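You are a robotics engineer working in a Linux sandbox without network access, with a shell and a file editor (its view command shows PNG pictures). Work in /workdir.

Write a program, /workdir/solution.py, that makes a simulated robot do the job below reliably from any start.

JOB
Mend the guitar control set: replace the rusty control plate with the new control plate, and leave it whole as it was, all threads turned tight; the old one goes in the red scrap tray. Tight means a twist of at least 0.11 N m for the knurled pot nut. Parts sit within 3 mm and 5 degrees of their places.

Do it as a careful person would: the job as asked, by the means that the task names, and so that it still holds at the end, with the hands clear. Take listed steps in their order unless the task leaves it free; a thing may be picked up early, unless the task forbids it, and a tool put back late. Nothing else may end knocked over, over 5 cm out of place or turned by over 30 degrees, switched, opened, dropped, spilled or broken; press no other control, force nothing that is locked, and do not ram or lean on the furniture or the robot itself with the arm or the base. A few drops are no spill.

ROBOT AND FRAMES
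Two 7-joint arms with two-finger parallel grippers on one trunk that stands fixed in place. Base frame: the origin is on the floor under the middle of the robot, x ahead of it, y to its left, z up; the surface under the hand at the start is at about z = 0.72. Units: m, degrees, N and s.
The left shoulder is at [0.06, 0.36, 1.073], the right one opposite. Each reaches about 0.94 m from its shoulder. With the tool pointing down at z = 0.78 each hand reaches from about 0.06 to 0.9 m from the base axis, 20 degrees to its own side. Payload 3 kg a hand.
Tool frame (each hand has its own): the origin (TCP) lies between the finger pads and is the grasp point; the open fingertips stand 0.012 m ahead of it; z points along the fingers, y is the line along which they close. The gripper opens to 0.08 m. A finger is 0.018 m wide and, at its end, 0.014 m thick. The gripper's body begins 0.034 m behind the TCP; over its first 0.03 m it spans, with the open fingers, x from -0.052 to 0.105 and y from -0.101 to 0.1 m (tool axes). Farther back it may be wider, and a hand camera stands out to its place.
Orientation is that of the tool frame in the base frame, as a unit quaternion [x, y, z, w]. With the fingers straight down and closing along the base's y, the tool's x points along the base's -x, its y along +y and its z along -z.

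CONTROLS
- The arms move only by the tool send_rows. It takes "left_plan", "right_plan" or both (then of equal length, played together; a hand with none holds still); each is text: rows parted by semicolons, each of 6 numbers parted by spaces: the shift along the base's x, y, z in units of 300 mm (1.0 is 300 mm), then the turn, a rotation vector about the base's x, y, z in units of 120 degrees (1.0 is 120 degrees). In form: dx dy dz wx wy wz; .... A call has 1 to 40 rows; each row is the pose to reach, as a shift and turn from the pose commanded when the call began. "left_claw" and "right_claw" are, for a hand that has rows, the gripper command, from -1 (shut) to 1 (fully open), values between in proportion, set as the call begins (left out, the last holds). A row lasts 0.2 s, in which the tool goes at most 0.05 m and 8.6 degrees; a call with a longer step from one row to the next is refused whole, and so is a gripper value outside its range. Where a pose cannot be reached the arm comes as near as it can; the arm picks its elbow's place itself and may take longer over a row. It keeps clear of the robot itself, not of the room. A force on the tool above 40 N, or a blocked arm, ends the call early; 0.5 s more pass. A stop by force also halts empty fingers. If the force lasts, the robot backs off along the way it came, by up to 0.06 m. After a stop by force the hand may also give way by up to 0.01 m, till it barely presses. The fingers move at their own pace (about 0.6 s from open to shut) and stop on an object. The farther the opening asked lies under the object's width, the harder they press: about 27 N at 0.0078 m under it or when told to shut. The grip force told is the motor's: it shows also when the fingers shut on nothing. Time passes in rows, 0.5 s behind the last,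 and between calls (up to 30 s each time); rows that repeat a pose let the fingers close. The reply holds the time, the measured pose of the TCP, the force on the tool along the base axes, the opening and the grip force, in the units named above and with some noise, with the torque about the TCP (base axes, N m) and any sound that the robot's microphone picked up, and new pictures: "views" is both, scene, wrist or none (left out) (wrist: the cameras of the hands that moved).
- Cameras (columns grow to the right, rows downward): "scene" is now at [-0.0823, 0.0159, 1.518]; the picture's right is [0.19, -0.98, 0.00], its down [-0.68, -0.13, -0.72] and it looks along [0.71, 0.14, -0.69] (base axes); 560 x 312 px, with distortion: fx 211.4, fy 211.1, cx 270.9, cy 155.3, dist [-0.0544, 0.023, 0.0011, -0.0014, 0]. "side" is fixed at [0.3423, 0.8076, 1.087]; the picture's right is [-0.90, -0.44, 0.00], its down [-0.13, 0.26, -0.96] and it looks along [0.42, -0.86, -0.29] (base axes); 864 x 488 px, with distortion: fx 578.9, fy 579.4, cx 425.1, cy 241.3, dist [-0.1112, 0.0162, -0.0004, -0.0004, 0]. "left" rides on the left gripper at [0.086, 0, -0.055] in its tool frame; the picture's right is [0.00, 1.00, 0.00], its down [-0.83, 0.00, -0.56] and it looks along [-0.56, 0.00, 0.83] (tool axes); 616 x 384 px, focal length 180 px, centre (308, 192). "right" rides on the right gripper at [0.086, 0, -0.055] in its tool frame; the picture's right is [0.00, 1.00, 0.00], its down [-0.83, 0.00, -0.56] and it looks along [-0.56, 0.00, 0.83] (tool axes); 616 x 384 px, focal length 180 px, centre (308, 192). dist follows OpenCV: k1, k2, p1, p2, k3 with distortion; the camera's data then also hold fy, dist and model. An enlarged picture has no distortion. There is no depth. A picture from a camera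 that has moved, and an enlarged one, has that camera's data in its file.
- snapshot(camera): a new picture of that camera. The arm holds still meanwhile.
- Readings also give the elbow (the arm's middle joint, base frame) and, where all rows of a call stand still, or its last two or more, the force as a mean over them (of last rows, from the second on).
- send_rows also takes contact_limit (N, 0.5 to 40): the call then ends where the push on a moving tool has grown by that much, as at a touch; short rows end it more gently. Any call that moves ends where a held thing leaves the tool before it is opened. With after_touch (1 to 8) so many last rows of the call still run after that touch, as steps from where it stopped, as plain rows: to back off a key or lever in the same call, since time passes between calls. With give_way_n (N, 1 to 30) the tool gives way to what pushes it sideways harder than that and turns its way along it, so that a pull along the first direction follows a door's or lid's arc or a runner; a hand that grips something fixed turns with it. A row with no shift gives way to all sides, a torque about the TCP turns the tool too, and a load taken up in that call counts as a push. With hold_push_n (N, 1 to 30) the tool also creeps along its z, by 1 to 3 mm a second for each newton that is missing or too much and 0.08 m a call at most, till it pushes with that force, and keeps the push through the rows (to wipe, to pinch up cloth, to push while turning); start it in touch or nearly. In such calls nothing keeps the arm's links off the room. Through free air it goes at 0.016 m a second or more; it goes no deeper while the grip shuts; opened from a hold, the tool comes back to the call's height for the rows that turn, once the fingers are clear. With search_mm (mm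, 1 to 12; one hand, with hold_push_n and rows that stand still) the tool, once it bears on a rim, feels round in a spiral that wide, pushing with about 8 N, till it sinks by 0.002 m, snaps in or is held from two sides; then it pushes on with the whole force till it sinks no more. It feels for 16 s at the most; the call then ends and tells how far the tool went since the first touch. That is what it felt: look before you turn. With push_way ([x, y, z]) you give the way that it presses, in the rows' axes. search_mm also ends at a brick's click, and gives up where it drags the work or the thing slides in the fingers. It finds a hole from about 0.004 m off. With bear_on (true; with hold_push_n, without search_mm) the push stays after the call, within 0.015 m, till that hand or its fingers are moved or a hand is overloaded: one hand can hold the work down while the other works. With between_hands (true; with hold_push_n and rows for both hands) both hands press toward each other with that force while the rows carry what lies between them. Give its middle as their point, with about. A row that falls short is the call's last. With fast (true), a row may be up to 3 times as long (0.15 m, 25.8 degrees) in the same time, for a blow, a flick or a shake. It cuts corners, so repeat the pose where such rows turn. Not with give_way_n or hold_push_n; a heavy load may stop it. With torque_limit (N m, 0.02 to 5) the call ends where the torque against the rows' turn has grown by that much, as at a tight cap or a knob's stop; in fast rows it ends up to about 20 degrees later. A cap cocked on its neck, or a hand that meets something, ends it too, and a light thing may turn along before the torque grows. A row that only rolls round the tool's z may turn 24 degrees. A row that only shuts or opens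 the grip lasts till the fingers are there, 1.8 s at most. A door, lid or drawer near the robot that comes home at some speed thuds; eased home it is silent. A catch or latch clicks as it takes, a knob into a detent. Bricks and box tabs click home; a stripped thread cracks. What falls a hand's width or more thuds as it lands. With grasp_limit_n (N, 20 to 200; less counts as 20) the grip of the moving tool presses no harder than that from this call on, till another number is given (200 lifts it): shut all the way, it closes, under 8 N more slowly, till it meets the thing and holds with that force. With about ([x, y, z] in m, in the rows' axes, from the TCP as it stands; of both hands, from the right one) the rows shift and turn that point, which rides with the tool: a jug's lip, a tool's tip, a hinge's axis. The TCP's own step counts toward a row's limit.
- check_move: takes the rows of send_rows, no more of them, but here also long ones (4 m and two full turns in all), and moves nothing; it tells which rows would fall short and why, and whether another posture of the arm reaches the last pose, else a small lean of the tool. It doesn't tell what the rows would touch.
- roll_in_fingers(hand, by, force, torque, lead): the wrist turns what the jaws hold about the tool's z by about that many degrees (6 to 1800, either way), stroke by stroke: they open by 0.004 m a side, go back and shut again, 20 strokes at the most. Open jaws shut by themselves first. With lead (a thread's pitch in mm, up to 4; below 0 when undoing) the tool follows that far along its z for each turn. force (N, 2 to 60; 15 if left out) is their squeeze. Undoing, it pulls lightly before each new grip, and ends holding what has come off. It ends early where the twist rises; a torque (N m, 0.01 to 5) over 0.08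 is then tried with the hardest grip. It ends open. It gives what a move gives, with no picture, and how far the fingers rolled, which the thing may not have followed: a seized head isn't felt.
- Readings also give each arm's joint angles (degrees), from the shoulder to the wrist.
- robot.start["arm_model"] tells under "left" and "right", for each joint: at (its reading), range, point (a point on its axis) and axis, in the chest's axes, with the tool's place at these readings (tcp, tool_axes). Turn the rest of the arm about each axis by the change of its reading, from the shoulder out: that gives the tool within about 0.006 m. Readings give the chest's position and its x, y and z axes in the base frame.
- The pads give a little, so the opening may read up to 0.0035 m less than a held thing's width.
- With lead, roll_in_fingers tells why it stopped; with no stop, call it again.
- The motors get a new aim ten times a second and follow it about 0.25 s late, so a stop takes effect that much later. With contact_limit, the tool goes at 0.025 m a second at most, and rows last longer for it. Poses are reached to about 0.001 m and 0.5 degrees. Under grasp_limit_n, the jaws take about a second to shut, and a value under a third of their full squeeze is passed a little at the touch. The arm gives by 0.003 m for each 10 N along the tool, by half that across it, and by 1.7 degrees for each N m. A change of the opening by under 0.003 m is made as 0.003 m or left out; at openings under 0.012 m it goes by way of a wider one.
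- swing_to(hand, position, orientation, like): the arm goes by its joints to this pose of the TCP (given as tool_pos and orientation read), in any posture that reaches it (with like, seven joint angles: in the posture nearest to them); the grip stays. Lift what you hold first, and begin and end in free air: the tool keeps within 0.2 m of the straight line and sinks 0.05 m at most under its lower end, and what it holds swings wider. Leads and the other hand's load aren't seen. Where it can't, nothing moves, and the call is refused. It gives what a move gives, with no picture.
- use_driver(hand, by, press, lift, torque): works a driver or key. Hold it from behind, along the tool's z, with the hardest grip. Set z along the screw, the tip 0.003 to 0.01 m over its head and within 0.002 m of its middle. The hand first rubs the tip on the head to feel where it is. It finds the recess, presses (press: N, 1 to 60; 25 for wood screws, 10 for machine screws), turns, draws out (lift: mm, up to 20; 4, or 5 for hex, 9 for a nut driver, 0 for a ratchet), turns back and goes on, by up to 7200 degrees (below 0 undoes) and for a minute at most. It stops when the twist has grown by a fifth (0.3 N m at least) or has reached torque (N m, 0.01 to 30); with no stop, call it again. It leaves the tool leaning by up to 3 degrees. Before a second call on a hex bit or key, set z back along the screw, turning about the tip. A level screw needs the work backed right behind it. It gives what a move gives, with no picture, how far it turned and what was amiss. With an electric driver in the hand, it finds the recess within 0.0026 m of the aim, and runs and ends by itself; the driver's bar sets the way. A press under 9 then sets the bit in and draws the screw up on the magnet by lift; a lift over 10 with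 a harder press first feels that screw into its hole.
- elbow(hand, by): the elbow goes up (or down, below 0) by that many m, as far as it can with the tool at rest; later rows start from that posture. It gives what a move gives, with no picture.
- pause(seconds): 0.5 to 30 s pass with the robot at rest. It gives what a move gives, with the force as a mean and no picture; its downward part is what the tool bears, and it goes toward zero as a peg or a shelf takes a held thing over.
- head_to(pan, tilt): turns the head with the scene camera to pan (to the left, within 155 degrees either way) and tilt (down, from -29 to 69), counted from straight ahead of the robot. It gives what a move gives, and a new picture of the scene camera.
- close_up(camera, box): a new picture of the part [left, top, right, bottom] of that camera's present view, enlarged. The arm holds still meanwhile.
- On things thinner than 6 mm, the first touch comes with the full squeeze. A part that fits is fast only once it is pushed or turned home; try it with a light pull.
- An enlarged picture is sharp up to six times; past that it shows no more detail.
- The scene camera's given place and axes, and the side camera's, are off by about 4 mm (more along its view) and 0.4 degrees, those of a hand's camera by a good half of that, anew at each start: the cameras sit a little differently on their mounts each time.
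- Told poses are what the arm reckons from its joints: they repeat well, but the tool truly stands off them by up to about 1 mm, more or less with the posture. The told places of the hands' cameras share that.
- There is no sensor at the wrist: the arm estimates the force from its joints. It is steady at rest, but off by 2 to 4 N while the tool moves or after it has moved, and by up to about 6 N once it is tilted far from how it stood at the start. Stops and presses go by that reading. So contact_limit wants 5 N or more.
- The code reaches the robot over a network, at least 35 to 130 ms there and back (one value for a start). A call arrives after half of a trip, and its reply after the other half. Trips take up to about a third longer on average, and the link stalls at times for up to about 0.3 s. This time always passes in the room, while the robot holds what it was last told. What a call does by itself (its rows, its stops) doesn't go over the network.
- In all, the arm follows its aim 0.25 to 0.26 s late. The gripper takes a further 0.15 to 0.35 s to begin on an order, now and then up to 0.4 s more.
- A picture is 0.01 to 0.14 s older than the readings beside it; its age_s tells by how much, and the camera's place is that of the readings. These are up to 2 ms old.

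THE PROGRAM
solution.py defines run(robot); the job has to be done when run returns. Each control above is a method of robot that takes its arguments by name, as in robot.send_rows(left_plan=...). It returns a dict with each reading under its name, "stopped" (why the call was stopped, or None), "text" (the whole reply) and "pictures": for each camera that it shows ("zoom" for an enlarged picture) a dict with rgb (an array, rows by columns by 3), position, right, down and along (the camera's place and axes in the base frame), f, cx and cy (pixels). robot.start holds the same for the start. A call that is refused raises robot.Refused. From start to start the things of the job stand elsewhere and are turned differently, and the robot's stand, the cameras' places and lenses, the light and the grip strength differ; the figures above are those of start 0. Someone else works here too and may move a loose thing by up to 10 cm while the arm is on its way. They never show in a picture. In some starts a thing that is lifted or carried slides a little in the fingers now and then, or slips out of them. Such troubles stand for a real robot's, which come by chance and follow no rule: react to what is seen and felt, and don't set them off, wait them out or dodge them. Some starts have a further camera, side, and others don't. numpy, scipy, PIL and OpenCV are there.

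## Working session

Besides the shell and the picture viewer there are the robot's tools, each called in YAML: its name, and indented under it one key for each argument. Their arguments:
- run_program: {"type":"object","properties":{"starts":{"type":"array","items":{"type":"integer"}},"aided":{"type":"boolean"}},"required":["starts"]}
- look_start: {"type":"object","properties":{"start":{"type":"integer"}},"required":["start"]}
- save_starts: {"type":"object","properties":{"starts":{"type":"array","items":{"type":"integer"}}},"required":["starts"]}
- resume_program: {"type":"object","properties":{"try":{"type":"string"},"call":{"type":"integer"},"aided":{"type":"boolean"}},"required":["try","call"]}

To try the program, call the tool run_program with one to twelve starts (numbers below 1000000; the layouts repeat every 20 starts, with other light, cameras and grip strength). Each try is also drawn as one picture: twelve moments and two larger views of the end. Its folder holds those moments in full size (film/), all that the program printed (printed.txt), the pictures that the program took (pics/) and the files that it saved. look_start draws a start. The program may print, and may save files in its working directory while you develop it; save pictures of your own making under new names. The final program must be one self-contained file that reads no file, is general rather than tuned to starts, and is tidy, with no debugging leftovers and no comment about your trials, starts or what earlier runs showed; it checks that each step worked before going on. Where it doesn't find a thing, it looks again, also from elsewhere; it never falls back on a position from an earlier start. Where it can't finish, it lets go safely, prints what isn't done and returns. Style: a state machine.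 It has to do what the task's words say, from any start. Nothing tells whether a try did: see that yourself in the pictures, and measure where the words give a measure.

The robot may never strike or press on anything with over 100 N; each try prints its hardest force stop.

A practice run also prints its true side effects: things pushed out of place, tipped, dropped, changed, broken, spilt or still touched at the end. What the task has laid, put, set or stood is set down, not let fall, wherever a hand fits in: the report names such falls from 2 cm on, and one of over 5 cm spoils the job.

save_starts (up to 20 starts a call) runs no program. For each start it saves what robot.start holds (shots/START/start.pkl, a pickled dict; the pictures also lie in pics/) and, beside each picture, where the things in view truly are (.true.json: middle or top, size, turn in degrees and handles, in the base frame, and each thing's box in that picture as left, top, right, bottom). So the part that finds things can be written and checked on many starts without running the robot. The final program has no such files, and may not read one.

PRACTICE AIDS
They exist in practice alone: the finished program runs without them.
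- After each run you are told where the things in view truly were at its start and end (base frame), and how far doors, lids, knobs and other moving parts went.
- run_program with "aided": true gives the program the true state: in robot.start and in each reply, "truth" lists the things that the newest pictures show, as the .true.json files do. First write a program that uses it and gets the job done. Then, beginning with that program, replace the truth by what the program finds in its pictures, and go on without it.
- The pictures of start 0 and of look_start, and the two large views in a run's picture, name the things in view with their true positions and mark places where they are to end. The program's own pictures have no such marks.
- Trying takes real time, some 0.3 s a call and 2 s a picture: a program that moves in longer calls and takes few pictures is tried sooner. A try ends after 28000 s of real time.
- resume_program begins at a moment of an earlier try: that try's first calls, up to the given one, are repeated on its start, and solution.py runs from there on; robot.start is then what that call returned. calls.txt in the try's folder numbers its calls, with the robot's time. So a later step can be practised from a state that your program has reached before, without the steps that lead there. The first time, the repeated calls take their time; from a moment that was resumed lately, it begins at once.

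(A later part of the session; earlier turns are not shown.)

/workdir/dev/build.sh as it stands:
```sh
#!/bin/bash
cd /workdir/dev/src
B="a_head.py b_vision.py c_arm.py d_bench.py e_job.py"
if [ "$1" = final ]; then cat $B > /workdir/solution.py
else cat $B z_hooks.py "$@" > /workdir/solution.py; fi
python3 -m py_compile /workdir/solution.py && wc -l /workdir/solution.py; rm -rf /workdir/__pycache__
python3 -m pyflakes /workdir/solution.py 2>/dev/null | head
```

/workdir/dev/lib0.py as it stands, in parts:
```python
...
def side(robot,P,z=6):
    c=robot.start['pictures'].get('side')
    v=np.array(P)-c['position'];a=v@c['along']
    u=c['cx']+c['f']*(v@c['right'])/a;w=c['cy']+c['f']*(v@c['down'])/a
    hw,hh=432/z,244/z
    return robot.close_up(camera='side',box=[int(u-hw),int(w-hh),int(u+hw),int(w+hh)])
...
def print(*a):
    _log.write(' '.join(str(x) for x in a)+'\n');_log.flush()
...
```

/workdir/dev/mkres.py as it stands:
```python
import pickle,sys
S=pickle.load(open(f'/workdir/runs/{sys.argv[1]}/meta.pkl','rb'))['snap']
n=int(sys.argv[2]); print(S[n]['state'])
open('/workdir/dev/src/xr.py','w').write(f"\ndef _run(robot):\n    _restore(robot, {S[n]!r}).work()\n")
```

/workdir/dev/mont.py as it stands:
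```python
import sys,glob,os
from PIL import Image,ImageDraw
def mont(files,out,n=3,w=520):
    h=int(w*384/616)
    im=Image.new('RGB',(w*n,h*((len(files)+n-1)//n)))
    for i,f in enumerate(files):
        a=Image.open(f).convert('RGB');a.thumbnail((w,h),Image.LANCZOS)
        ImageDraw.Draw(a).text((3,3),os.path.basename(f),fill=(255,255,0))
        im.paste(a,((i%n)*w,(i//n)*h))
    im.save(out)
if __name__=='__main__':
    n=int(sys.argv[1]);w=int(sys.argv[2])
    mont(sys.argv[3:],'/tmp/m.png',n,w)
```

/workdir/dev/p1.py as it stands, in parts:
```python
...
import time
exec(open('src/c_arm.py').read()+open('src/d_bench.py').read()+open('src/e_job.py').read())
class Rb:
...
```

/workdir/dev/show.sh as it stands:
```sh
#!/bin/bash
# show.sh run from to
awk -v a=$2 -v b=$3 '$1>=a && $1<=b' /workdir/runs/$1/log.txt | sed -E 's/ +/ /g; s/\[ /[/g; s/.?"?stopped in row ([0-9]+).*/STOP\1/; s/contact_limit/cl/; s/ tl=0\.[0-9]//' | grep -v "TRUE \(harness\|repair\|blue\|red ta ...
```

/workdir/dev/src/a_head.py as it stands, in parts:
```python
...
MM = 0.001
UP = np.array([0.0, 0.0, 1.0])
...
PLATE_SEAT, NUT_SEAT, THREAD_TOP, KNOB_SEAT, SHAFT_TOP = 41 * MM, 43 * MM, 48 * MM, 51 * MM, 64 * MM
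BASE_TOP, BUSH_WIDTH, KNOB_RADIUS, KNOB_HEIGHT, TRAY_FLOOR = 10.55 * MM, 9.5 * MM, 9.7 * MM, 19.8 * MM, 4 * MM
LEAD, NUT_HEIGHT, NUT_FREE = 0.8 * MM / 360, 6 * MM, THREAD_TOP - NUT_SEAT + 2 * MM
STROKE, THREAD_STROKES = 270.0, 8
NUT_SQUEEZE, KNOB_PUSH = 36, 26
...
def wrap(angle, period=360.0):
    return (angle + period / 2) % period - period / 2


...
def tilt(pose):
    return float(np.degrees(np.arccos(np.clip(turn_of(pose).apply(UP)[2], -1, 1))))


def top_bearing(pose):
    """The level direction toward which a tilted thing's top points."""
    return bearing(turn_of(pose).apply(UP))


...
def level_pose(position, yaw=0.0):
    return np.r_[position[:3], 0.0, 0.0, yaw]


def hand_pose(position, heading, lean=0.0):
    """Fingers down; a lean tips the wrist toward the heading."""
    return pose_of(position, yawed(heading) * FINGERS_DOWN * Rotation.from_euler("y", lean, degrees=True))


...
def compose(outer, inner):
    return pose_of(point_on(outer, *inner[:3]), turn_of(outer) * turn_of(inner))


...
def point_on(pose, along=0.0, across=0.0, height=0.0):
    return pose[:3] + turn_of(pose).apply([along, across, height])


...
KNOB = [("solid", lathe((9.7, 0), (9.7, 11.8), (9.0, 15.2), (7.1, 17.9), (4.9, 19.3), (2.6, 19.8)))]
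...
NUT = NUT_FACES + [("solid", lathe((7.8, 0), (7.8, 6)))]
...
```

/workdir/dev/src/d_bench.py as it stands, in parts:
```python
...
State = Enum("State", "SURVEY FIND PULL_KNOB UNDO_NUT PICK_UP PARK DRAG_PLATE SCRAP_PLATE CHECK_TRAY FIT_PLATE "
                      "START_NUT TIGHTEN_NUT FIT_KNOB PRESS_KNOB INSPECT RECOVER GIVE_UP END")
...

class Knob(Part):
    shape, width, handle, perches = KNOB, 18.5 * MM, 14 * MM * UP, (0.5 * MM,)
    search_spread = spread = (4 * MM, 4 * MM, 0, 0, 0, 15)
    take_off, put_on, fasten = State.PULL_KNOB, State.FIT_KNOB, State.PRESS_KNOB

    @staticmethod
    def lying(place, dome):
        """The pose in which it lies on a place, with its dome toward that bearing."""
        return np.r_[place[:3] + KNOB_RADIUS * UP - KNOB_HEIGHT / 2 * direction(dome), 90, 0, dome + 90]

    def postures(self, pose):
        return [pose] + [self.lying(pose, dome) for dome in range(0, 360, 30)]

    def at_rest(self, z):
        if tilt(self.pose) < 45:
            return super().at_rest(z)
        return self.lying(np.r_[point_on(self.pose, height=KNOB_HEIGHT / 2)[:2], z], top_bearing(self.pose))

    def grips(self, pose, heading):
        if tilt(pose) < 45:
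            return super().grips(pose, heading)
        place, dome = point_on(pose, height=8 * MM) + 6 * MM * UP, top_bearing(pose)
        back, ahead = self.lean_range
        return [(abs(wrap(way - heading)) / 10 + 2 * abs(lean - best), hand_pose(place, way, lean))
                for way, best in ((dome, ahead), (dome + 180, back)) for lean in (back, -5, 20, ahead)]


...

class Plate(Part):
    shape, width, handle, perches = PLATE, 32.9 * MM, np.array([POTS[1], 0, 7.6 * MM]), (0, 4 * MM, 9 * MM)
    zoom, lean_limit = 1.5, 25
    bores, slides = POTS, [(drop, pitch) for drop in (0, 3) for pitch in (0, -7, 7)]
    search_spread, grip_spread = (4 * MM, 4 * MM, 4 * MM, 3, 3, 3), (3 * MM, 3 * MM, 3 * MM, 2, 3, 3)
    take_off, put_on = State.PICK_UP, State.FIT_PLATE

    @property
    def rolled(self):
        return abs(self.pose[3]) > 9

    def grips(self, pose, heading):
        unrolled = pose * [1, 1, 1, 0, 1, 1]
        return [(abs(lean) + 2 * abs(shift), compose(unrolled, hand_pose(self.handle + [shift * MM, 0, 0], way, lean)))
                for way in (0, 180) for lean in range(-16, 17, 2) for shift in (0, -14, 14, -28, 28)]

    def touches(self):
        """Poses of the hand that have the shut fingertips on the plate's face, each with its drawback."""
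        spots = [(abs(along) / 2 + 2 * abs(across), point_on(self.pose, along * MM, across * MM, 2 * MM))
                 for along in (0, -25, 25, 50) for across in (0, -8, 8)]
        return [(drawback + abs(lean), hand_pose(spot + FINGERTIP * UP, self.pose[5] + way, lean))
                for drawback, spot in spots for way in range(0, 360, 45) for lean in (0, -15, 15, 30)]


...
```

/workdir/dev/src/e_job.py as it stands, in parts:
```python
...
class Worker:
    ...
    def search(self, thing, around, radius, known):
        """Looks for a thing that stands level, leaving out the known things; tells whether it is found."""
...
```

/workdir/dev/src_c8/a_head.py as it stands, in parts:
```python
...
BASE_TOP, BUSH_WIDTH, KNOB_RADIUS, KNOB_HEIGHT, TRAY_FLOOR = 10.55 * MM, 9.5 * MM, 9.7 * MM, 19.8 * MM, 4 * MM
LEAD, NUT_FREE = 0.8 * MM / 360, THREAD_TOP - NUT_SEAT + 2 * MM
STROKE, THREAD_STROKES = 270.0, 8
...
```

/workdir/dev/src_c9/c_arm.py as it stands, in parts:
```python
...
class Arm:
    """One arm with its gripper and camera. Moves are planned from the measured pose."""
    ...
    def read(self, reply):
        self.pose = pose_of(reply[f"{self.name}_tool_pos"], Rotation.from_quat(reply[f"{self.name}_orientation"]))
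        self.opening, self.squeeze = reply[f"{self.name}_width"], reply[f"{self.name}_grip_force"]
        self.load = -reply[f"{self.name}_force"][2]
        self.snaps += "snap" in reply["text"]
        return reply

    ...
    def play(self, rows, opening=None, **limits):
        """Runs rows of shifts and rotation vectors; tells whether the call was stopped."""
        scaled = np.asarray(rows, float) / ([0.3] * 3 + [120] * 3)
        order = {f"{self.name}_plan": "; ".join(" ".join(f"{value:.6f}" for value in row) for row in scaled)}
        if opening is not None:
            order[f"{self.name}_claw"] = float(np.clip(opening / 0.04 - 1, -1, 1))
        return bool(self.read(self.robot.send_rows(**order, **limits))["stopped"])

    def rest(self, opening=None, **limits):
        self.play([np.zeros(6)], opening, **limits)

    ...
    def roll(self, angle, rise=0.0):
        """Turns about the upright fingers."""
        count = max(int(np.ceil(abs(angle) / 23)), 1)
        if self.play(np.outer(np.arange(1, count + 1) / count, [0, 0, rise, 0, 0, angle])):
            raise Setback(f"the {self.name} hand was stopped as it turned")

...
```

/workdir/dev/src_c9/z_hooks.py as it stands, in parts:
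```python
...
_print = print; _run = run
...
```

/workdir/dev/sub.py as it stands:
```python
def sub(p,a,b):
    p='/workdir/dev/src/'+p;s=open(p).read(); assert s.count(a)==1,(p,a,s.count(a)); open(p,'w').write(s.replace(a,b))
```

```bash
cd /workdir/dev; cat > hs.py <<'EOF'
import glob,re,numpy as np,sys
rows=[]
for d in sorted(glob.glob('/workdir/runs/0[345]*')):
    try: L=open(d+'/log.txt').read().split('\n')
    except: continue
    if int(d.split('/')[-1][:3])<33: continue
    cur=None;last=None
    for l in L:
        m=re.search(r'fit HOLDER .*q=([\d.]+) \[([^\]]*)\]',l)
        if m and float(m[1])>.6:
            p=np.array(m[2].split(),float)
            if cur and cur['n']>=3:
                rows.append((d.split('/')[-1],cur['s'],cur['n'],np.mean(cur['g']),(p[5]-last[5]+180)%360-180,np.hypot(*(p[:2]-last[:2])),cur['w']));cur=None
            last=p
        m=re.search(r'== (tighten_nut|undo_nut) (\w+)',l)
        if m: cur=dict(s=m[1][:4]+' '+m[2],n=0,g=[],w=[])
        if cur and re.search(r' (-?270)\. *\]',l):
            g=float(re.search(r' g=([\d.]+)',l)[1])
            if g>10: cur['n']+=1;cur['g'].append(g);cur['w'].append(float(re.search(r' w=([\d.]+)',l)[1]))
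for s in ('tigh outer','tigh middle','undo outer','undo middle'):
    R=[r for r in rows if r[1]==s];a=np.array([r[4] for r in R]);g=np.array([r[3] for r in R])
    print(s,len(R),'dyaw pct',np.percentile(a,[0,2,10,50,90,98,100]).round(1),'g',np.percentile(g,[0,10,50,90,100]).round(1))
    for r in sorted(R,key=lambda r:-abs(r[4]))[:4]: print('   ',r[0],r[2],round(r[3],1),round(r[4],1),round(r[5],1),r[6])
R=[r for r in rows if r[1][:4]=='tigh' and r[2]==8]
print(np.bincount([next((i for i,w in enumerate(r[6]) if abs(w-r[6][1])>.25 and i>1),8) for r in R]))
EOF
python3 hs.py
```

```text
tigh outer 88 dyaw pct [-0.7 -0.5 -0.4  0.   0.3  0.5  0.9] g [21.  23.6 30.9 36.3 39.3]
    042_start150 8 26.2 0.9 1.0 [14.3, 14.3, 14.3, 14.3, 14.3, 14.0, 14.0, 14.7]
    052_start127 8 35.9 -0.7 0.2 [14.0, 14.0, 14.0, 14.3, 14.3, 13.8, 13.8, 14.0]
    044_start184 8 25.0 0.6 0.4 [14.3, 14.3, 14.3, 14.3, 14.1, 14.1, 14.1, 14.9]
    048_start108 8 32.0 -0.6 0.5 [14.2, 14.2, 14.2, 14.2, 14.2, 13.9, 13.9, 13.9]
tigh middle 88 dyaw pct [-8.4 -1.5 -0.3 -0.1  0.   0.1  0.1] g [21.1 23.6 31.3 36.9 39.2]
    052_start125 8 39.0 -8.4 0.7 [14.9, 14.8, 14.8, 14.8, 14.8, 14.2, 13.9, 14.8]
    037_start140 8 32.8 -1.9 1.7 [14.3, 14.3, 14.3, 14.3, 14.3, 14.3, 13.9, 14.1]
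    047_start173 8 26.8 -1.3 0.8 [14.3, 14.3, 14.3, 14.3, 14.0, 14.0, 14.0, 14.8]
    050_start120 8 31.6 -1.0 0.8 [14.1, 14.1, 14.1, 14.1, 14.1, 14.1, 14.1, 14.4]Traceback (most recent call last):
  File "/workdir/dev/hs.py", line 22, in <module>
    print(s,len(R),'dyaw pct',np.percentile(a,[0,2,10,50,90,98,100]).round(1),'g',np.percentile(g,[0,10,50,90,100]).round(1))
                              ~~~~~~~~~~~~~^^^^^^^^^^^^^^^^^^^^^^^^^
    return _quantile_unchecked(
        a, q, axis, out, overwrite_input, method, keepdims, weights)
    return _ureduce(a,
                    func=_quantile_ureduce_func,
    ...<5 lines>...
                    overwrite_input=overwrite_input,
                    method=method)
    r = func(a, **kwargs)
    result = _quantile(arr,
                       quantiles=q,
    ...<2 lines>...
                       out=out,
                       weights=wgt)
    slices_having_nans = np.isnan(arr[-1, ...])
                                  ~~~^^^^^^^^^
IndexError: index -1 is out of bounds for axis 0 with size 0
```

```bash
cd /workdir/dev; cat > gs.py <<'EOF'
import glob,re,numpy as np
out=[]
for d in sorted(glob.glob('/workdir/runs/0[345]*')):
    try: L=open(d+'/log.txt').read().split('\n')
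    except: continue
    if int(d.split('/')[-1][:3])<39: continue
    G={}
    for l in L:
        m=re.search(r"^ *\d+ +[\d.]+ +([lr]) .*grasp_limit_n': (\d+)\}.* w=([\d.]+) g=([\d.]+)",l)
        if m and 13<float(m[3])<16: G.setdefault((m[1],int(m[2])),[]).append(float(m[4]))
    for h in 'lr':
        if (h,200) in G and (h,36) in G: out.append((round(np.median(G[h,200]),1),round(np.median(G[h,36]),1),d[-3:]))
print(sorted(out)[::3], sorted(out)[-6:])
EOF
python3 gs.py; cat tw.py | head -40; grep -n "NUT_SQUEEZE\|grasp_limit" src_c4/*.py src_c6/*.py | cut -c1-160 | head
```

```text
[(np.float64(21.7), np.float64(22.1), '111'), (np.float64(22.0), np.float64(22.0), '106'), (np.float64(23.0), np.float64(23.1), '162'), (np.float64(24.7), np.float64(25.0), '130'), (np.float64(25.4), np.float64(24.9), '130'), (np.float64(26.0), np.float64(25.9), '150'), (np.float64(26.0), np.float64(26.2), '153'), (np.float64(26.5), np.float64(25.9), '110'), (np.float64(27.9), np.float64(28.1), '172'), (np.float64(29.2), np.float64(28.9), '112'), (np.float64(30.0), np.float64(30.1), '117'), (np.float64(30.8), np.float64(31.0), '115'), (np.float64(32.0), np.float64(31.9), '108'), (np.float64(32.8), np.float64(33.0), '107'), (np.float64(33.2), np.float64(33.3), '107'), (np.float64(34.1), np.float64(34.1), '113'), (np.float64(35.6), np.float64(34.9), '134'), (np.float64(36.1), np.float64(35.9), '114'), (np.float64(37.8), np.float64(38.2), '176'), (np.float64(39.2), np.float64(39.0), '133'), (np.float64(39.8), np.float64(30.5), '124'), (np.float64(40.0), np.float64(30.6), '179'), (np.float64(41.2), np.float64(36.2), '105'), (np.float64(43.1), np.float64(29.7), '116'), (np.float64(43.3), np.float64(32.8), '135')] [(np.float64(42.2), np.float64(31.7), '164'), (np.float64(43.1), np.float64(29.7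), '116'), (np.float64(43.1), np.float64(32.1), '116'), (np.float64(43.2), np.float64(32.9), '175'), (np.float64(43.3), np.float64(32.8), '135'), (np.float64(45.0), np.float64(30.9), '174')]
import sys,re,glob
for d in sorted(glob.glob('/workdir/runs/'+sys.argv[1]+'*')):
    L=[l for l in open(d+'/log.txt') if 'TRUE' not in l];st='';out=[];w0=0;g=0
    print(d.split('/')[-1],end='')
    for i,l in enumerate(L):
        if '==' in l:
            st=l.split('==')[1].strip()
            if st.startswith('tighten'): print('\n  ',st[12:],end=': ')
        if not st.startswith('tighten'): continue
        m=re.search(r'(-[\d.]+) *\] +->.* w=([\d.]+) g=([\d.]+).*Mz=([-\d.]+)',l)
        if m and float(m[3])>10 and float(m[1])<-20 and i+1<len(L):
            n=re.search(r'o=\d.* w=([\d.]+) g=([\d.]+).*Mz=([-\d.]+)',L[i+1]);p=re.search(r' w=([\d.]+) g=([\d.]+)',L[i-1])
            if n: print(f"{-float(m[1]):.0f}:{p and p[1]}>{m[2]}:{100*(float(m[4])-float(n[3])):.0f}",end=' ');g=m[3]
    print(' grip',g)
src_c4/a_head.py:37:NUT_SQUEEZE, KNOB_PUSH = 36, 26
src_c4/e_job.py:163:        self.arm.rest(0, grasp_limit_n=squeeze)
src_c4/e_job.py:225:        self.clasp(nut, NUT_SQUEEZE)
src_c6/a_head.py:38:NUT_SQUEEZE, KNOB_PUSH = 36, 26
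src_c6/e_job.py:225:        self.arm.rest(0, grasp_limit_n=squeeze)
src_c6/e_job.py:296:        self.clasp(nut, NUT_SQUEEZE)
```

```bash
cd /workdir/dev; cat > tq.py <<'EOF'
import glob,re,numpy as np
rows=[]
for d in sorted(glob.glob('/workdir/runs/0[345]*')):
    try: L=[l for l in open(d+'/log.txt') if 'TRUE' not in l]
    except: continue
    if int(d.split('/')[-1][:3])<33: continue
    st='';free=[];seq=[]
    for l in L:
        if '==' in l: st=l.split('==')[1].strip();free=[];seq=[]
        if not st.startswith('tighten'): continue
        m=re.search(r'(-?[\d.]+) *\] +(o=\d+)?.*->.* w=([\d.]+) g=([\d.]+).*Mz=([-\d.]+)',l)
        if not m: continue
        if float(m[1])==-10 and float(m[4])>10: seq.append((float(m[3]),float(m[4]),float(m[5])))
        elif m[2] and seq:
            a=np.array(seq);lo=a[:,0].min()
            for i in range(1,len(a)): rows.append((a[:,1].mean(),a[i,0]-lo,a[i,0]-a[i-1,0],a[i,2]-float(m[5]),a[i,2]))
            seq=[]
R=np.array(rows)
for lo,hi in ((20,24),(24,28),(28,32),(32,36),(36,41)):
    S=R[(R[:,0]>=lo)&(R[:,0]<hi)]
    up=S[(S[:,2]>.12)&(S[:,1]<.6)];dn=S[S[:,2]<-.12]
    print(lo,hi,len(S),'all %.3f'%S[:,3].mean(),'climbing n=%d %.3f±%.3f'%(len(up),up[:,3].mean(),up[:,3].std()/np.sqrt(len(up))),'falling %.3f'%dn[:,3].mean(), 'raw up %.3f'%up[:,4].mean())
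EOF
python3 tq.py; cat slips.py | head -30
```

```text
20 24 143 all 0.029 climbing n=19 0.095±0.022 falling -0.009 raw up 0.148
24 28 321 all 0.020 climbing n=52 0.113±0.012 falling -0.037 raw up 0.134
28 32 311 all 0.080 climbing n=58 0.171±0.015 falling 0.002 raw up 0.146
32 36 561 all 0.066 climbing n=69 0.180±0.012 falling 0.031 raw up 0.158
36 41 181 all 0.101 climbing n=33 0.183±0.016 falling 0.007 raw up 0.182
import sys,re,glob
for d in sorted(glob.glob('/workdir/runs/'+sys.argv[1]+'*')):
    w0=None;st='';out=[];gs=[]
    for l in open(d+'/log.txt'):
        if '==' in l: st=l.split('==')[1].strip()
        m=re.search(r' w=([\d.]+) g=([\d.]+)',l)
        if not m: continue
        w,g=float(m[1]),float(m[2])
        if g>10 and w>5: gs.append(g)
        if ' o=' in l: w0=w if g>10 else None; continue
        if w0 and abs(w-w0)>0.35: out.append(f"   {l.split()[0]} {st} {w0}->{w} "+re.sub(r' +',' ',l.split('->')[0][14:]));w0=w
    print(d.split('/')[-1],'grip',sorted(gs)[len(gs)//2] if gs else '');print('\n'.join(out))
```

```bash
cd /workdir/dev; for r in 048_start111 052_start125; do grep -n "== tighten\|-10\. *\]" /workdir/runs/$r/log.txt | awk '{print $2,$4,$5,$6}' | tr '\n' ';' ; echo; done; cat > src/xt.py <<'EOF'

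def _run(robot):
    for name in ('left', 'right'):
        A = Arm(robot, name)
        if A.pose[2] < .8: break
    _T['job'] = None
    def mz():
        A.play([np.zeros(6)] * 4); return _T['r'][name + '_moment'][2]
    for lim in LIMS:
        A.rest(.024); A.roll(40); z0 = mz(); A.rest(0, grasp_limit_n=lim); out = []
        for i in range(22):
            A.roll(-2); m = mz(); out.append(f"{A.opening*1000:.1f}:{100*(m-z0):.0f}")
        g = A.squeeze; A.rest(.024); z1 = mz()
        _print(lim, 'g', g, 'z', z0, z1, ' '.join(out))
EOF
```

```text
366 == tighten_nut outer;415 r 1 [;416 r 1 [;417 r 1 [;418 r 1 [;419 r 1 [;420 r 1 [;421 r 1 [;422 r 1 [;457 == tighten_nut middle;510 r 1 [;511 r 1 [;512 r 1 [;513 r 1 [;514 r 1 [;515 r 1 [;516 r 1 [;517 r 1 [;
302 == tighten_nut outer;356 r 1 [;357 r 1 [;358 r 1 [;359 r 1 [;360 r 1 [;361 r 1 [;396 == tighten_nut middle;445 r 1 [;446 r 1 [;447 r 1 [;448 r 1 [;449 r 1 [;450 r 1 [;495 == tighten_nut middle;548 r 1 [;549 r 1 [;550 r 1 [;551 r 1 [;552 r 1 [;553 r 1 [;
```

```bash
cd /workdir/dev; echo "LIMS=(36,36)" > src/xl.py; ./build.sh xl.py xt.py
```

```text
1662 /workdir/solution.py
```

resume_program:
  try: "048_start111"
  call: 422

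```text
start 111: the program ran to its end; ended at 829 s after 100 calls; force stops 0; side effects: none; picture: runs/053_start111/film.png
truly, at the start (base frame, m): new control plate middle [0.595, 0.165, 0.739], turned -90.0 degrees; knurled pot nut middle [0.635, -0.034, 0.775], turned -90.0 degrees; knurled control knob middle [0.635, -0.034, 0.79], turned -90.0 degrees; knurled pot nut middle [0.635, -0.088, 0.775], turned -90.0 degrees; knurled control knob middle [0.635, -0.088, 0.79], turned -90.0 degrees; rusty control plate middle [0.635, -0.03, 0.771], turned -90.0 degrees; scrap tray top [0.645, -0.23, 0.733], turned -90.0 degrees; red scrap tray middle [0.645, -0.23, 0.74], turned -90.0 degrees; harness holder middle [0.635, -0.03, 0.761], turned -90.0 degrees; repair parts board middle [0.645, -0.03, 0.729], turned -90.0 degrees; blue flannel middle [0.78, -0.451, 0.737], its own corners [[0.75, -0.378, 0.721], [0.706, -0.479, 0.722], [0.803, -0.547, 0.727], [0.854, -0.371, 0.723]], 30% lying open; repair leaflet middle [0.9, -0.076, 0.853], turned -94.0 degrees
truly, at the end (base frame, m): new control plate middle [0.635, -0.03, 0.771], turned -90.0 degrees; knurled pot nut middle [0.463, -0.001, 0.723], turned 104.0 degrees; knurled control knob middle [0.497, 0.009, 0.73], turned -90.0 degrees; knurled pot nut middle [0.635, -0.088, 0.775], turned 73.0 degrees; knurled control knob middle [0.513, -0.074, 0.73], turned -90.0 degrees; rusty control plate middle [0.641, -0.229, 0.734], turned 180.0 degrees; scrap tray top [0.645, -0.23, 0.733], turned -90.0 degrees; harness holder middle [0.635, -0.03, 0.761], turned -90.0 degrees; repair parts board middle [0.645, -0.03, 0.729], turned -90.0 degrees; red scrap tray middle [0.645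, -0.23, 0.74], turned -90.0 degrees; repair leaflet middle [0.9, -0.076, 0.853], turned -94.0 degrees; blue flannel middle [0.78, -0.451, 0.737], its own corners [[0.75, -0.378, 0.721], [0.706, -0.479, 0.722], [0.803, -0.547, 0.727], [0.854, -0.371, 0.723]], 30% lying open
36 g 21.4 z -0.04 0.0 14.8:5 15.2:2 15.2:5 15.2:7 15.2:10 15.2:8 14.8:11 14.8:2 14.8:3 14.4:7 14.4:-2 14.4:1 14.1:-8 14.1:7 14.1:25 14.1:23 14.1:13 14.1:17 14.4:12 14.4:11 14.4:4 14.8:11
36 g 21.9 z 0.06 -0.1 15.2:11 15.2:10 15.2:3 15.2:13 14.8:2 14.8:5 14.8:2 14.8:-9 14.4:-9 14.4:-22 14.1:-17 14.1:-16 14.1:-27 14.1:-9 14.1:-10 14.1:-7 14.1:-3 14.4:4 14.4:4 14.8:4 14.8:-12 14.8:-10
calls 100 t 829.4 cpu 0
```

```bash
cd /workdir/dev; cat > src/xt.py <<'EOF'

def _run(robot):
    for name in ('left', 'right'):
        A = Arm(robot, name)
        if A.pose[2] < .8: break
    _T['job'] = None
    for lim in (28, 30, 30, 32, 32, 34, 34, 36, 200):
        A.rest(.024); A.roll(45); A.rest(0, grasp_limit_n=lim); out = [(A.opening, A.squeeze)]
        for i in range(5):
            A.roll(-9); out.append((A.opening, A.squeeze))
        _print(lim, ' '.join(f'{w*1000:.1f}:{g:.0f}' for w, g in out))
EOF
./build.sh xt.py
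```

```text
1658 /workdir/solution.py
```

resume_program:
  try: "052_start125"
  call: 361

```text
start 125: the program ran to its end; ended at 667 s after 72 calls; force stops 1, the hardest at 40 N; side effects: cp nut1 is still touched; picture: runs/054_start125/film.png
truly, at the start (base frame, m): new control plate middle [0.545, 0.215, 0.739], turned -90.0 degrees; knurled pot nut middle [0.585, 0.016, 0.775], turned -90.0 degrees; knurled control knob middle [0.585, 0.016, 0.79], turned -90.0 degrees; knurled pot nut middle [0.585, -0.038, 0.775], turned -90.0 degrees; knurled control knob middle [0.585, -0.038, 0.79], turned -90.0 degrees; rusty control plate middle [0.585, 0.02, 0.771], turned -90.0 degrees; scrap tray top [0.595, -0.18, 0.733], turned -90.0 degrees; red scrap tray middle [0.595, -0.18, 0.74], turned -90.0 degrees; blue flannel middle [0.73, -0.401, 0.737], its own corners [[0.7, -0.328, 0.721], [0.656, -0.429, 0.722], [0.753, -0.497, 0.727], [0.804, -0.321, 0.723]], 30% lying open; harness holder middle [0.585, 0.02, 0.761], turned -90.0 degrees; repair parts board middle [0.595, 0.02, 0.729], turned -90.0 degrees; repair leaflet middle [0.834, 0.041, 0.853], turned -90.0 degrees
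truly, at the end (base frame, m): new control plate middle [0.584, 0.019, 0.771], turned -91.0 degrees; knurled pot nut middle [0.443, 0.018, 0.723], turned -49.0 degrees; knurled control knob middle [0.497, 0.008, 0.739], turned -91.0 degrees; knurled pot nut middle [0.583, -0.039, 0.775], turned -130.0 degrees; knurled control knob middle [0.526, -0.031, 0.739], turned -90.0 degrees; rusty control plate middle [0.596, -0.18, 0.734], turned -180.0 degrees; scrap tray top [0.595, -0.18, 0.733], turned -90.0 degrees; harness holder middle [0.584, 0.019, 0.761], turned -91.0 degrees; repair parts board middle [0.595, 0.02, 0.729], turned -90.0 degrees; red scrap tray middle [0.595, -0.18, 0.74], turned -90.0 degrees; repair leaflet middle [0.834, 0.041, 0.853], turned -90.0 degrees; blue flannel middle [0.73, -0.401, 0.737], its own corners [[0.7, -0.328, 0.721], [0.656, -0.429, 0.722], [0.753, -0.497, 0.727], [0.804, -0.321, 0.723]], 30% lying open
28 14.9:23 14.9:23 14.6:21 14.0:23 14.0:23 14.0:23
30 14.0:28 14.6:30 14.9:31 14.8:31 14.2:28 14.0:28
30 14.0:28 14.6:30 14.8:32 14.8:31 14.2:29 14.0:29
32 14.0:30 14.6:32 14.8:33 14.8:33 14.0:30 14.0:29
32 14.0:31 14.6:32 14.8:33 14.8:33 14.2:30 14.0:30
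34 14.0:30 14.6:32 14.8:34 14.8:33 14.2:31 14.0:30
34 14.0:30 14.6:32 14.8:33 14.8:33 14.2:31 14.0:30
36 13.9:39 14.4:39 14.8:39 14.8:39 14.0:39 13.9:39
200 13.9:38 14.4:38 14.8:39 14.8:39 14.0:38 13.9:39
calls 72 t 667.0 cpu 0
```

```bash
cd /workdir/runs; for r in 048_start105 048_start108 052_start124 052_start125 039_start203 039_start204; do echo $r; awk '/==/{s=$4" "$5" "$6} /stopped in row|force/ && !/contact_limit/ {print s, $0}' $r/log.txt | sed -E 's/ +/ /g' | cut -c1-330; grep -B1 -A1 "40 N\|over 40" $r/log.txt | sed -E 's/ +/ /g' | cut -c1-330 | head -3; done
```

```text
048_start105
drag_plate rusty plate 244 436.6 r 35 [69.8 5.7 0. 0. 0. 0. ] {'hold_push_n': 9, 'push_way': [0, 0, -1]} -> [ 580.2 -104.9 743. ] h=104.9 tl=0.2 w=0.0 g=0.1 F=[-0.4, 0.1, 1.6] Mz=0.07 ['stopped in row 7 (right hand): the force on the tool passed its limit at 40 N (the readings are from after the stop); the commanded pose is now 
 243 434.7 r 30 [ 0. 0. -30. 0. 0. 0.] {'contact_limit': 5} -> [ 570.5 -105.5 742.9] h=104.9 tl=0.1 w=0.0 g=32.1 F=[-1.3, 1.2, 1.5] Mz=0.09 ["stopped in row 26 (right hand): the force on the tool changed by as much as was asked; the commanded pose now lies on the row's line, as far along as the tool got"]
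 244 436.6 r 35 [69.8 5.7 0. 0. 0. 0. ] {'hold_push_n': 9, 'push_way': [0, 0, -1]} -> [ 580.2 -104.9 743. ] h=104.9 tl=0.2 w=0.0 g=0.1 F=[-0.4, 0.1, 1.6] Mz=0.07 ['stopped in row 7 (right hand): the force on the tool passed its limit at 40 N (the readings are from after the stop); the commanded pose is now the measured one']
 245 438.6 r 7 [ 0. 0. 83. 0. 0. -0.] -> [ 579.8 -104.8 826.5] h=104.9 tl=0.1 w=0.0 g=0.1 F=[-1.2, -0.4, 0.2] Mz=0.05 
048_start108
 140 233.7 r 6 [ 0. 0. -26. 0. 0. 0.] {'contact_limit': 9} -> [ 463.3 -206.4 744.3] h=-0.1 tl=0.1 w=14.2 g=32.2 F=[-1.9, -2.5, -2.0] Mz=0.05 
 141 237.1 r 32 [ 0. 0. -32. 0. 0. 0.] {'contact_limit': 5} -> [ 463. -206.2 732.4] h=-0.1 tl=0.1 w=14.2 g=31.7 F=[-2.0, -1.6, -2.0] Mz=0.05 ['stopped in row 15 (right hand): the force on the tool passed its limit at 40 N (the readings are from after the stop); the commanded pose is now the measured one']
 142 238.1 r 1 [0. 0. 0. 0. 0. 0.] o=24 -> [ 462.9 -206.2 732.5] h=-0.1 tl=0.1 w=24.1 g=0.1 F=[-2.0, -1.6, -2.2] Mz=0.04 
052_start124
fit_knob outer knob 529 901.5 l 1 [0. 0. 0. 0. 0. 0.] {'hold_push_n': 8, 'search_mm': 1} -> [584.2 12. 795.7] h=-1.6 tl=0.0 w=17.6 g=40.0 F=[0.1, 0.4, 2.1] Mz=0.11 ['the left tool went since the first touch: [-0.0015, 0.0003, -0.0127]', 'stopped in row 1 (left hand): it sank and bears again, or is held from two sides; the comman
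 394 681.2 l 11 [ -0. -0.4 -42.8 0.1 -0.2 -0.7] {'contact_limit': 9} -> [434.6 110.9 740.8] h=-0.8 tl=0.3 w=24.6 g=0.0 F=[-0.3, 0.5, 1.6] Mz=0.11 
 395 683.5 l 15 [ 0. 0. -15. 0. 0. 0.] {'contact_limit': 5} -> [434.7 110.8 732.8] h=-0.8 tl=0.3 w=24.6 g=0.0 F=[0.0, 1.2, 1.2] Mz=0.05 ['stopped in row 9 (left hand): the force on the tool passed its limit at 40 N (the readings are from after the stop); the commanded pose is now the measured one']
 396 684.3 l 1 [0. 0. 0.8 0. 0. 0. ] -> [434.8 110.9 734. ] h=-0.8 tl=0.3 w=24.6 g=0.1 F=[0.8, -0.3, 1.7] Mz=0.09 
052_start125
fit_knob outer knob 580 950.9 r 1 [0. 0. 0. 0. 0. 0.] {'hold_push_n': 8, 'search_mm': 1} -> [574.2 -37.5 794.4] h=-9.6 tl=0.5 w=18.5 g=38.4 F=[0.0, -0.5, 1.5] Mz=0.01 ['the right tool went since the first touch: [-0.0004, 0.0003, -0.0114]', 'stopped in row 1 (right hand): it sank and bears again, or is held from two sides; the c
fit_knob middle knob 610 999.4 l 1 [0. 0. 0. 0. 0. 0.] {'hold_push_n': 8, 'search_mm': 1} -> [584. 15.1 794.5] h=-10.1 tl=0.2 w=18.4 g=39.4 F=[0.9, -0.2, 0.2] Mz=-0.26 ['the left tool went since the first touch: [-0.0002, 0.0006, -0.012]', 'stopped in row 1 (left hand): it sank and bears again, or is held from two sides; the com
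 213 358.4 r 6 [ 0. 0. -26. 0. 0. 0.] {'contact_limit': 9} -> [442.5 17.4 742.2] h=-0.7 tl=0.3 w=14.9 g=39.4 F=[0.9, 0.5, -0.9] Mz=0.02 
 214 361.3 r 32 [ 0. 0. -32. 0. 0. 0.] {'contact_limit': 5} -> [442.9 18. 732.7] h=-0.7 tl=0.2 w=14.9 g=38.5 F=[0.5, 1.3, -0.3] Mz=-0.04 ['stopped in row 13 (right hand): the force on the tool passed its limit at 40 N (the readings are from after the stop); the commanded pose is now the measured one']
 215 362.3 r 1 [0. 0. 0. 0. 0. 0.] o=25 -> [442.9 18. 732.5] h=-0.7 tl=0.3 w=24.8 g=0.1 F=[0.4, 0.8, -0.4] Mz=-0.03 
039_start203
039_start204awk: fatal: cannot open file `039_start203/log.txt' for reading: No such file or directory
grep: 039_start203/log.txt: No such file or directory
awk: fatal: cannot open file `039_start204/log.txt' for reading: No such file or directory
grep: 039_start204/log.txt: No such file or directory
```

```bash
cd /workdir/dev; python3 mont.py 3 520 /workdir/runs/052_start133/pics/{586,588,592,599,613,618,624,630,659}_zoom.png
```

```text
(no output)
```

View /tmp/m.png

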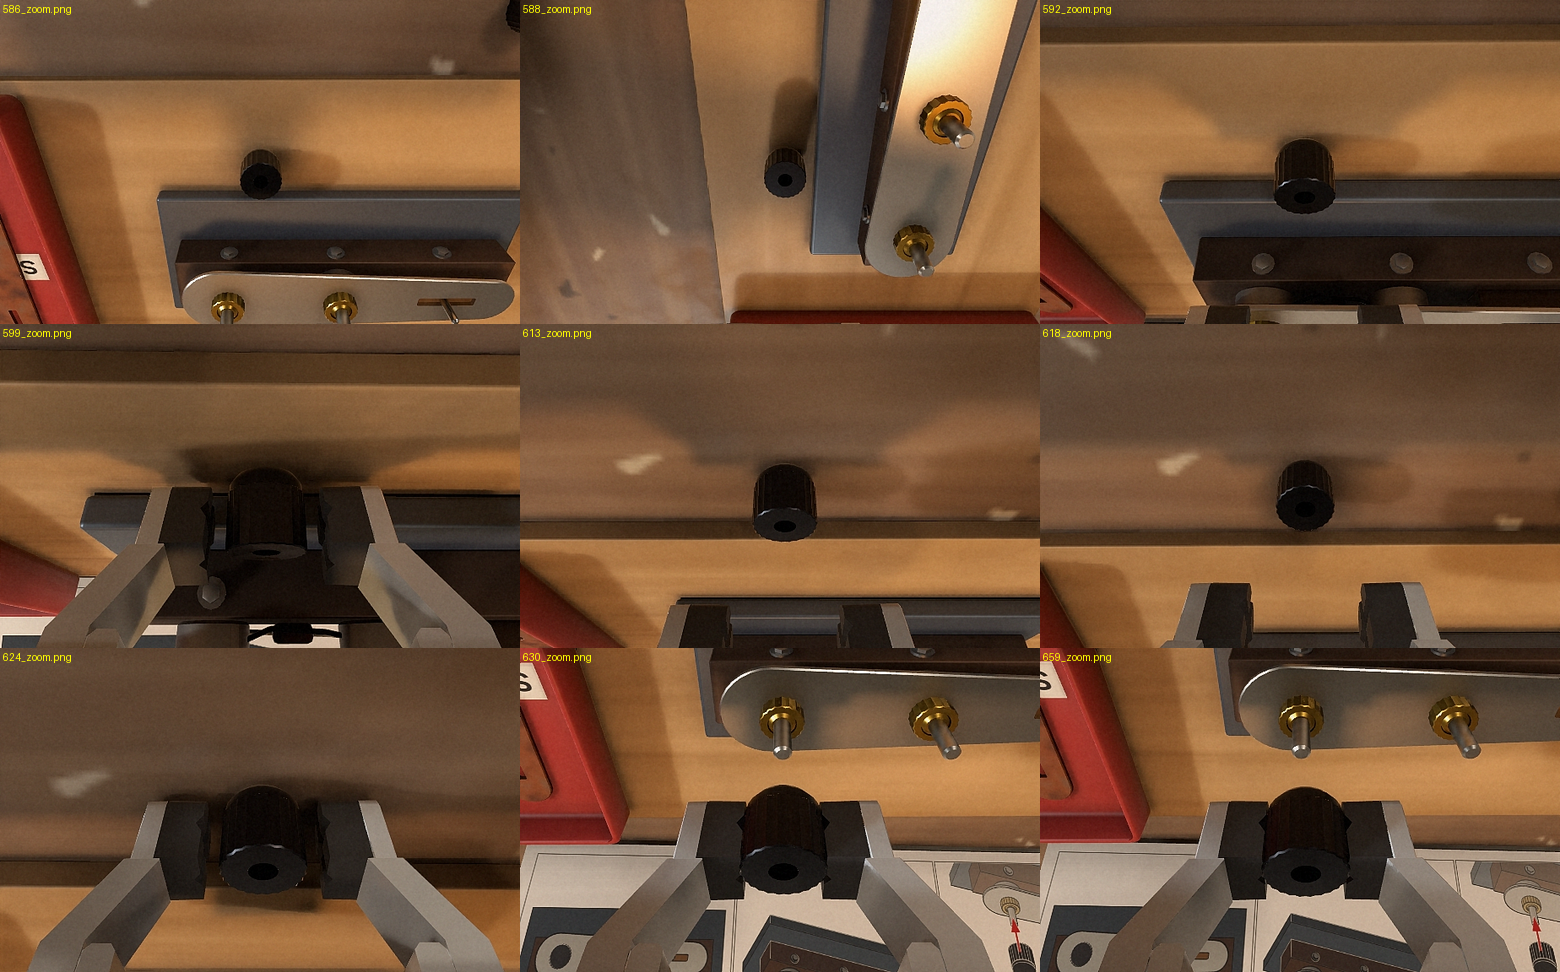

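```bash
cd /workdir/dev; cat > /tmp/ed.py <<'EOF'
from sub import sub
s=open('src/d_bench.py').read()
a=s.index('class Knob(Part):'); b=s.index('class Plate(Part):')
s=s[:a]+'''class RoundPart(Part):
    """A part that has to go on with its top up. An overturned one is laid on its side and then stood up.

    Let go at a tilt between its two tipping angles, it comes to lie on its side.
    """
    search_spread = spread = (4 * MM, 4 * MM, 0, 0, 0, 15)

    def posture(self, place, roll, yaw=0.0):
        """The pose in which it rests on a place, rolled by 0, 90 or 180 degrees."""
        middle = place[:3] + (self.diameter if roll == 90 else self.height) / 2 * UP
        return compose(np.r_[middle, roll, 0, yaw], level_pose(-self.height / 2 * UP))

    def at_rest(self, z):
        roll = 90 * np.searchsorted(self.tipping, tilt(self.pose))
        place = np.r_[point_on(self.pose, height=self.height / 2)[:2], z]
        return self.posture(place, roll, top_bearing(self.pose) + 90) if roll else super().at_rest(z)

    def grips(self, pose, heading):
        (back, ahead), top = self.lean_range, top_bearing(pose)
        if tilt(pose) < 45:
            return super().grips(pose, heading)
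        if tilt(pose) > 135:
            return [(abs(turn) / 3, self.slant_grip(pose, heading + turn, ahead, 5)) for turn in range(-165, 181, 15)]
        return [(abs(wrap(way - heading)) / 10 + abs(lean - best) + 4 * abs(shift),
                 self.slant_grip(pose, way, lean, shift))
                for way, best in ((top, ahead), (top + 180, back)) for lean in (back, -5, 25, ahead)
                for shift in (0, -5, 5)]


class Knob(RoundPart):
    shape, width, handle, perches = KNOB, 18.5 * MM, 14 * MM * UP, (0.5 * MM,)
    diameter, height, tipping = 19.4 * MM, 19.8 * MM, (45, 170)
    take_off, put_on, fasten = State.PULL_KNOB, State.FIT_KNOB, State.PRESS_KNOB

    def postures(self, pose):
        return [pose, self.posture(pose, 180)] + [self.posture(pose, 90, yaw) for yaw in range(0, 360, 30)]

    def slant_grip(self, pose, heading, lean, shift):
        along = 8 * MM + 1.6 * shift * MM * (tilt(pose) < 135)
        return hand_pose(point_on(pose, height=along) + 6 * MM * UP, heading, lean)


class Nut(RoundPart):
    shape, width, handle, perches = NUT, 14.4 * MM, 13.2 * MM * UP, (THREAD_TOP - NUT_SEAT, 7 * MM)
    diameter, height, tipping, lean_range = width, 6 * MM, (68, 112), (-30, 50)
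    take_off, put_on, fasten = State.UNDO_NUT, State.START_NUT, State.TIGHTEN_NUT

    def postures(self, pose):
        return [pose] + [self.posture(pose, 90, yaw) for yaw in range(0, 180, 30)]

    def slant_grip(self, pose, heading, lean, shift):
        hand = hand_pose(point_on(pose, height=self.height / 2), heading, lean)
        return compose(hand, level_pose([(1.5 + shift) * MM, 0, -11.3 * MM]))


'''+s[b:]
open('src/d_bench.py','w').write(s)
sub('a_head.py', "BASE_TOP, BUSH_WIDTH, KNOB_RADIUS, KNOB_HEIGHT, TRAY_FLOOR = 10.55 * MM, 9.5 * MM, 9.7 * MM, 19.8 * MM, 4 * MM", "BASE_TOP, BUSH_WIDTH, TRAY_FLOOR = 10.55 * MM, 9.5 * MM, 4 * MM")
sub('a_head.py', "LEAD, NUT_HEIGHT, NUT_FREE = 0.8 * MM / 360, 6 * MM, THREAD_TOP", "LEAD, NUT_FREE = 0.8 * MM / 360, THREAD_TOP")
sub('a_head.py', "NUT_SQUEEZE, KNOB_PUSH = 36, 26", "NUT_SQUEEZE, KNOB_PUSH = 32, 26")
s=open('src/e_job.py').read().replace('KNOB_HEIGHT','knob.height'); open('src/e_job.py','w').write(s)
EOF
PYTHONPATH=. python3 /tmp/ed.py; grep -n "NUT_HEIGHT\|KNOB_RADIUS\|KNOB_HEIGHT" src/[a-e]_*.py; python3 mkres.py 052_start133 524; ./build.sh xr.py
```

```text
find
1642 /workdir/solution.py
```

resume_program:
  try: "052_start133"
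  call: 524

```text
start 133: the program ran to its end; ended at 1079 s after 125 calls; force stops 0; side effects: none; picture: runs/055_start133/film.png
truly, at the start (base frame, m): new control plate middle [0.645, 0.265, 0.739], turned -90.0 degrees; knurled pot nut middle [0.685, 0.066, 0.775], turned -90.0 degrees; knurled control knob middle [0.685, 0.066, 0.79], turned -90.0 degrees; knurled pot nut middle [0.685, 0.012, 0.775], turned -90.0 degrees; knurled control knob middle [0.685, 0.012, 0.79], turned -90.0 degrees; rusty control plate middle [0.685, 0.07, 0.771], turned -90.0 degrees; scrap tray top [0.695, -0.13, 0.733], turned -90.0 degrees; red scrap tray middle [0.695, -0.13, 0.74], turned -90.0 degrees; harness holder middle [0.685, 0.07, 0.761], turned -90.0 degrees; repair parts board middle [0.695, 0.07, 0.729], turned -90.0 degrees; blue flannel middle [0.83, -0.351, 0.737], its own corners [[0.8, -0.278, 0.721], [0.756, -0.379, 0.722], [0.853, -0.447, 0.727], [0.904, -0.271, 0.723]], 30% lying open
truly, at the end (base frame, m): new control plate middle [0.685, 0.069, 0.771], turned -90.0 degrees; knurled pot nut middle [0.686, 0.065, 0.775], turned 121.0 degrees; knurled control knob middle [0.686, 0.065, 0.79], turned -88.0 degrees; knurled pot nut middle [0.686, 0.011, 0.775], turned -125.0 degrees; knurled control knob middle [0.686, 0.011, 0.79], turned -160.0 degrees; rusty control plate middle [0.696, -0.13, 0.734], turned 179.0 degrees; scrap tray top [0.696, -0.13, 0.733], turned -90.0 degrees
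! 34 park the outer knob is not where it was
The new plate is on, the nuts are tight, the knobs are fast and the rusty plate is in the tray.
calls 125 t 1078.5 cpu 6
```

```bash
cd /workdir/dev; ./show.sh 055_start133 0 90 150 | grep -E "fit KNOB|==|!!"; python3 mkres.py 052_start126 63; ./build.sh xr.py
```

```text
 0 876.9 == find outer knob
 4 881.8 fit KNOB [2, 4] q=0.34 [686. 11.5 780.5 0. 0. -89.1] d [0. 0.4 0. 0. 0. 0.8] 
 10 890.3 fit KNOB [8, 10] q=0.93 [630.7 27.2 748.8 180. 0. 0.4] d [0.9 -0.4 19.8 180. 0. 0.4] 
 10 890.3 == pick_up outer knob
 14 898.9 fit KNOB [14] q=0.85 [631.3 27.2 748.8 180. 0. -1.4] d [0.6 0. 0. 0. 0. -1.8] 
 21 908.4 fit KNOB [21] q=0.88 [631.4 27.3 748.8 180. 0. -2.2] d [0.1 0.1 0. 0. 0. -0.8] 
 23 912.2 == park outer knob
 34 934.0 fit KNOB [34] q=0.27 [481. 91.6 738.7 90. 0. 91.1] d [2.3 -3.8 0. 0. 0. 0.9] 
 34 934.0 !! SETBACK park the outer knob is not where it was
 34 934.0 == recover outer knob
 36 937.6 == find outer knob
 42 944.2 fit KNOB [40, 42] q=0.84 [470.9 100.9 729.7 90. 0. 98.4] d [-3.3 -0.5 0.7 90. 0. 98.4] 
 42 944.2 == pick_up outer knob
 46 953.1 fit KNOB [46] q=0.96 [470.9 101.1 729.7 90. 0. 96.2] d [-0.1 0.2 0. 0. 0. -2.2] 
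 50 959.5 fit KNOB [50] q=0.78 [470.9 100.9 729.7 90. 0. 96.6] d [-0. -0.2 0. 0. 0. 0.4] 
 52 963.2 == park outer knob
 64 981.7 fit KNOB [64] q=0.96 [561.3 32.7 720. 0. 0. 94.5] d [-1.9 -0.3 -9. 0. 0. 4.5] 
 64 981.7 == pick_up outer knob
 69 989.3 fit KNOB [69] q=0.97 [561.6 32.7 720. 0. 0. 96.8] d [0.3 -0.1 0. 0. 0. 2.3] 
 73 996.0 fit KNOB [73] q=0.82 [561.5 32.6 720. 0. 0. 96.8] d [-0.1 -0. 0. 0. 0. 0. ] 
 75 999.8 == fit_knob outer knob
 79 1003.5 fit KNOB [79] q=0.70 [685.4 11.4 815.1 0.1 0.2 95.1] d [-0.1 -0. 0.4 0. 0. 0. ] 
 84 1013.8 fit KNOB [84] q=0.85 [685.9 10.9 780.8 0.2 0.2 95.1] d [-0.1 -0. -0.2 0. 0. 0. ] 
 85 1014.9 == press_knob outer knob
find
1642 /workdir/solution.py
```

resume_program:
  try: "052_start126"
  call: 63

```text
start 126: the program ran to its end; ended at 942 s after 497 calls; force stops 0; side effects: none; picture: runs/056_start126/film.png
truly, at the start (base frame, m): new control plate middle [0.695, 0.215, 0.739], turned -90.0 degrees; knurled pot nut middle [0.735, 0.016, 0.775], turned -90.0 degrees; knurled control knob middle [0.735, 0.016, 0.79], turned -90.0 degrees; knurled pot nut middle [0.735, -0.038, 0.775], turned -90.0 degrees; knurled control knob middle [0.735, -0.038, 0.79], turned -90.0 degrees; rusty control plate middle [0.735, 0.02, 0.771], turned -90.0 degrees; scrap tray top [0.745, -0.18, 0.733], turned -90.0 degrees; harness holder middle [0.735, 0.02, 0.761], turned -90.0 degrees; repair parts board middle [0.745, 0.02, 0.729], turned -90.0 degrees; red scrap tray middle [0.745, -0.18, 0.74], turned -90.0 degrees
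truly, at the end (base frame, m): new control plate middle [0.734, 0.018, 0.771], turned -91.0 degrees; knurled pot nut middle [0.734, 0.014, 0.775], turned -120.0 degrees; knurled control knob middle [0.734, 0.014, 0.79], turned -71.0 degrees; knurled pot nut middle [0.732, -0.04, 0.775], turned -110.0 degrees; knurled control knob middle [0.732, -0.04, 0.79], turned -92.0 degrees; rusty control plate middle [0.743, -0.18, 0.734], turned -180.0 degrees; scrap tray top [0.745, -0.18, 0.733], turned -90.0 degrees
The new plate is on, the nuts are tight, the knobs are fast and the rusty plate is in the tray.
calls 497 t 941.6 cpu 14
```

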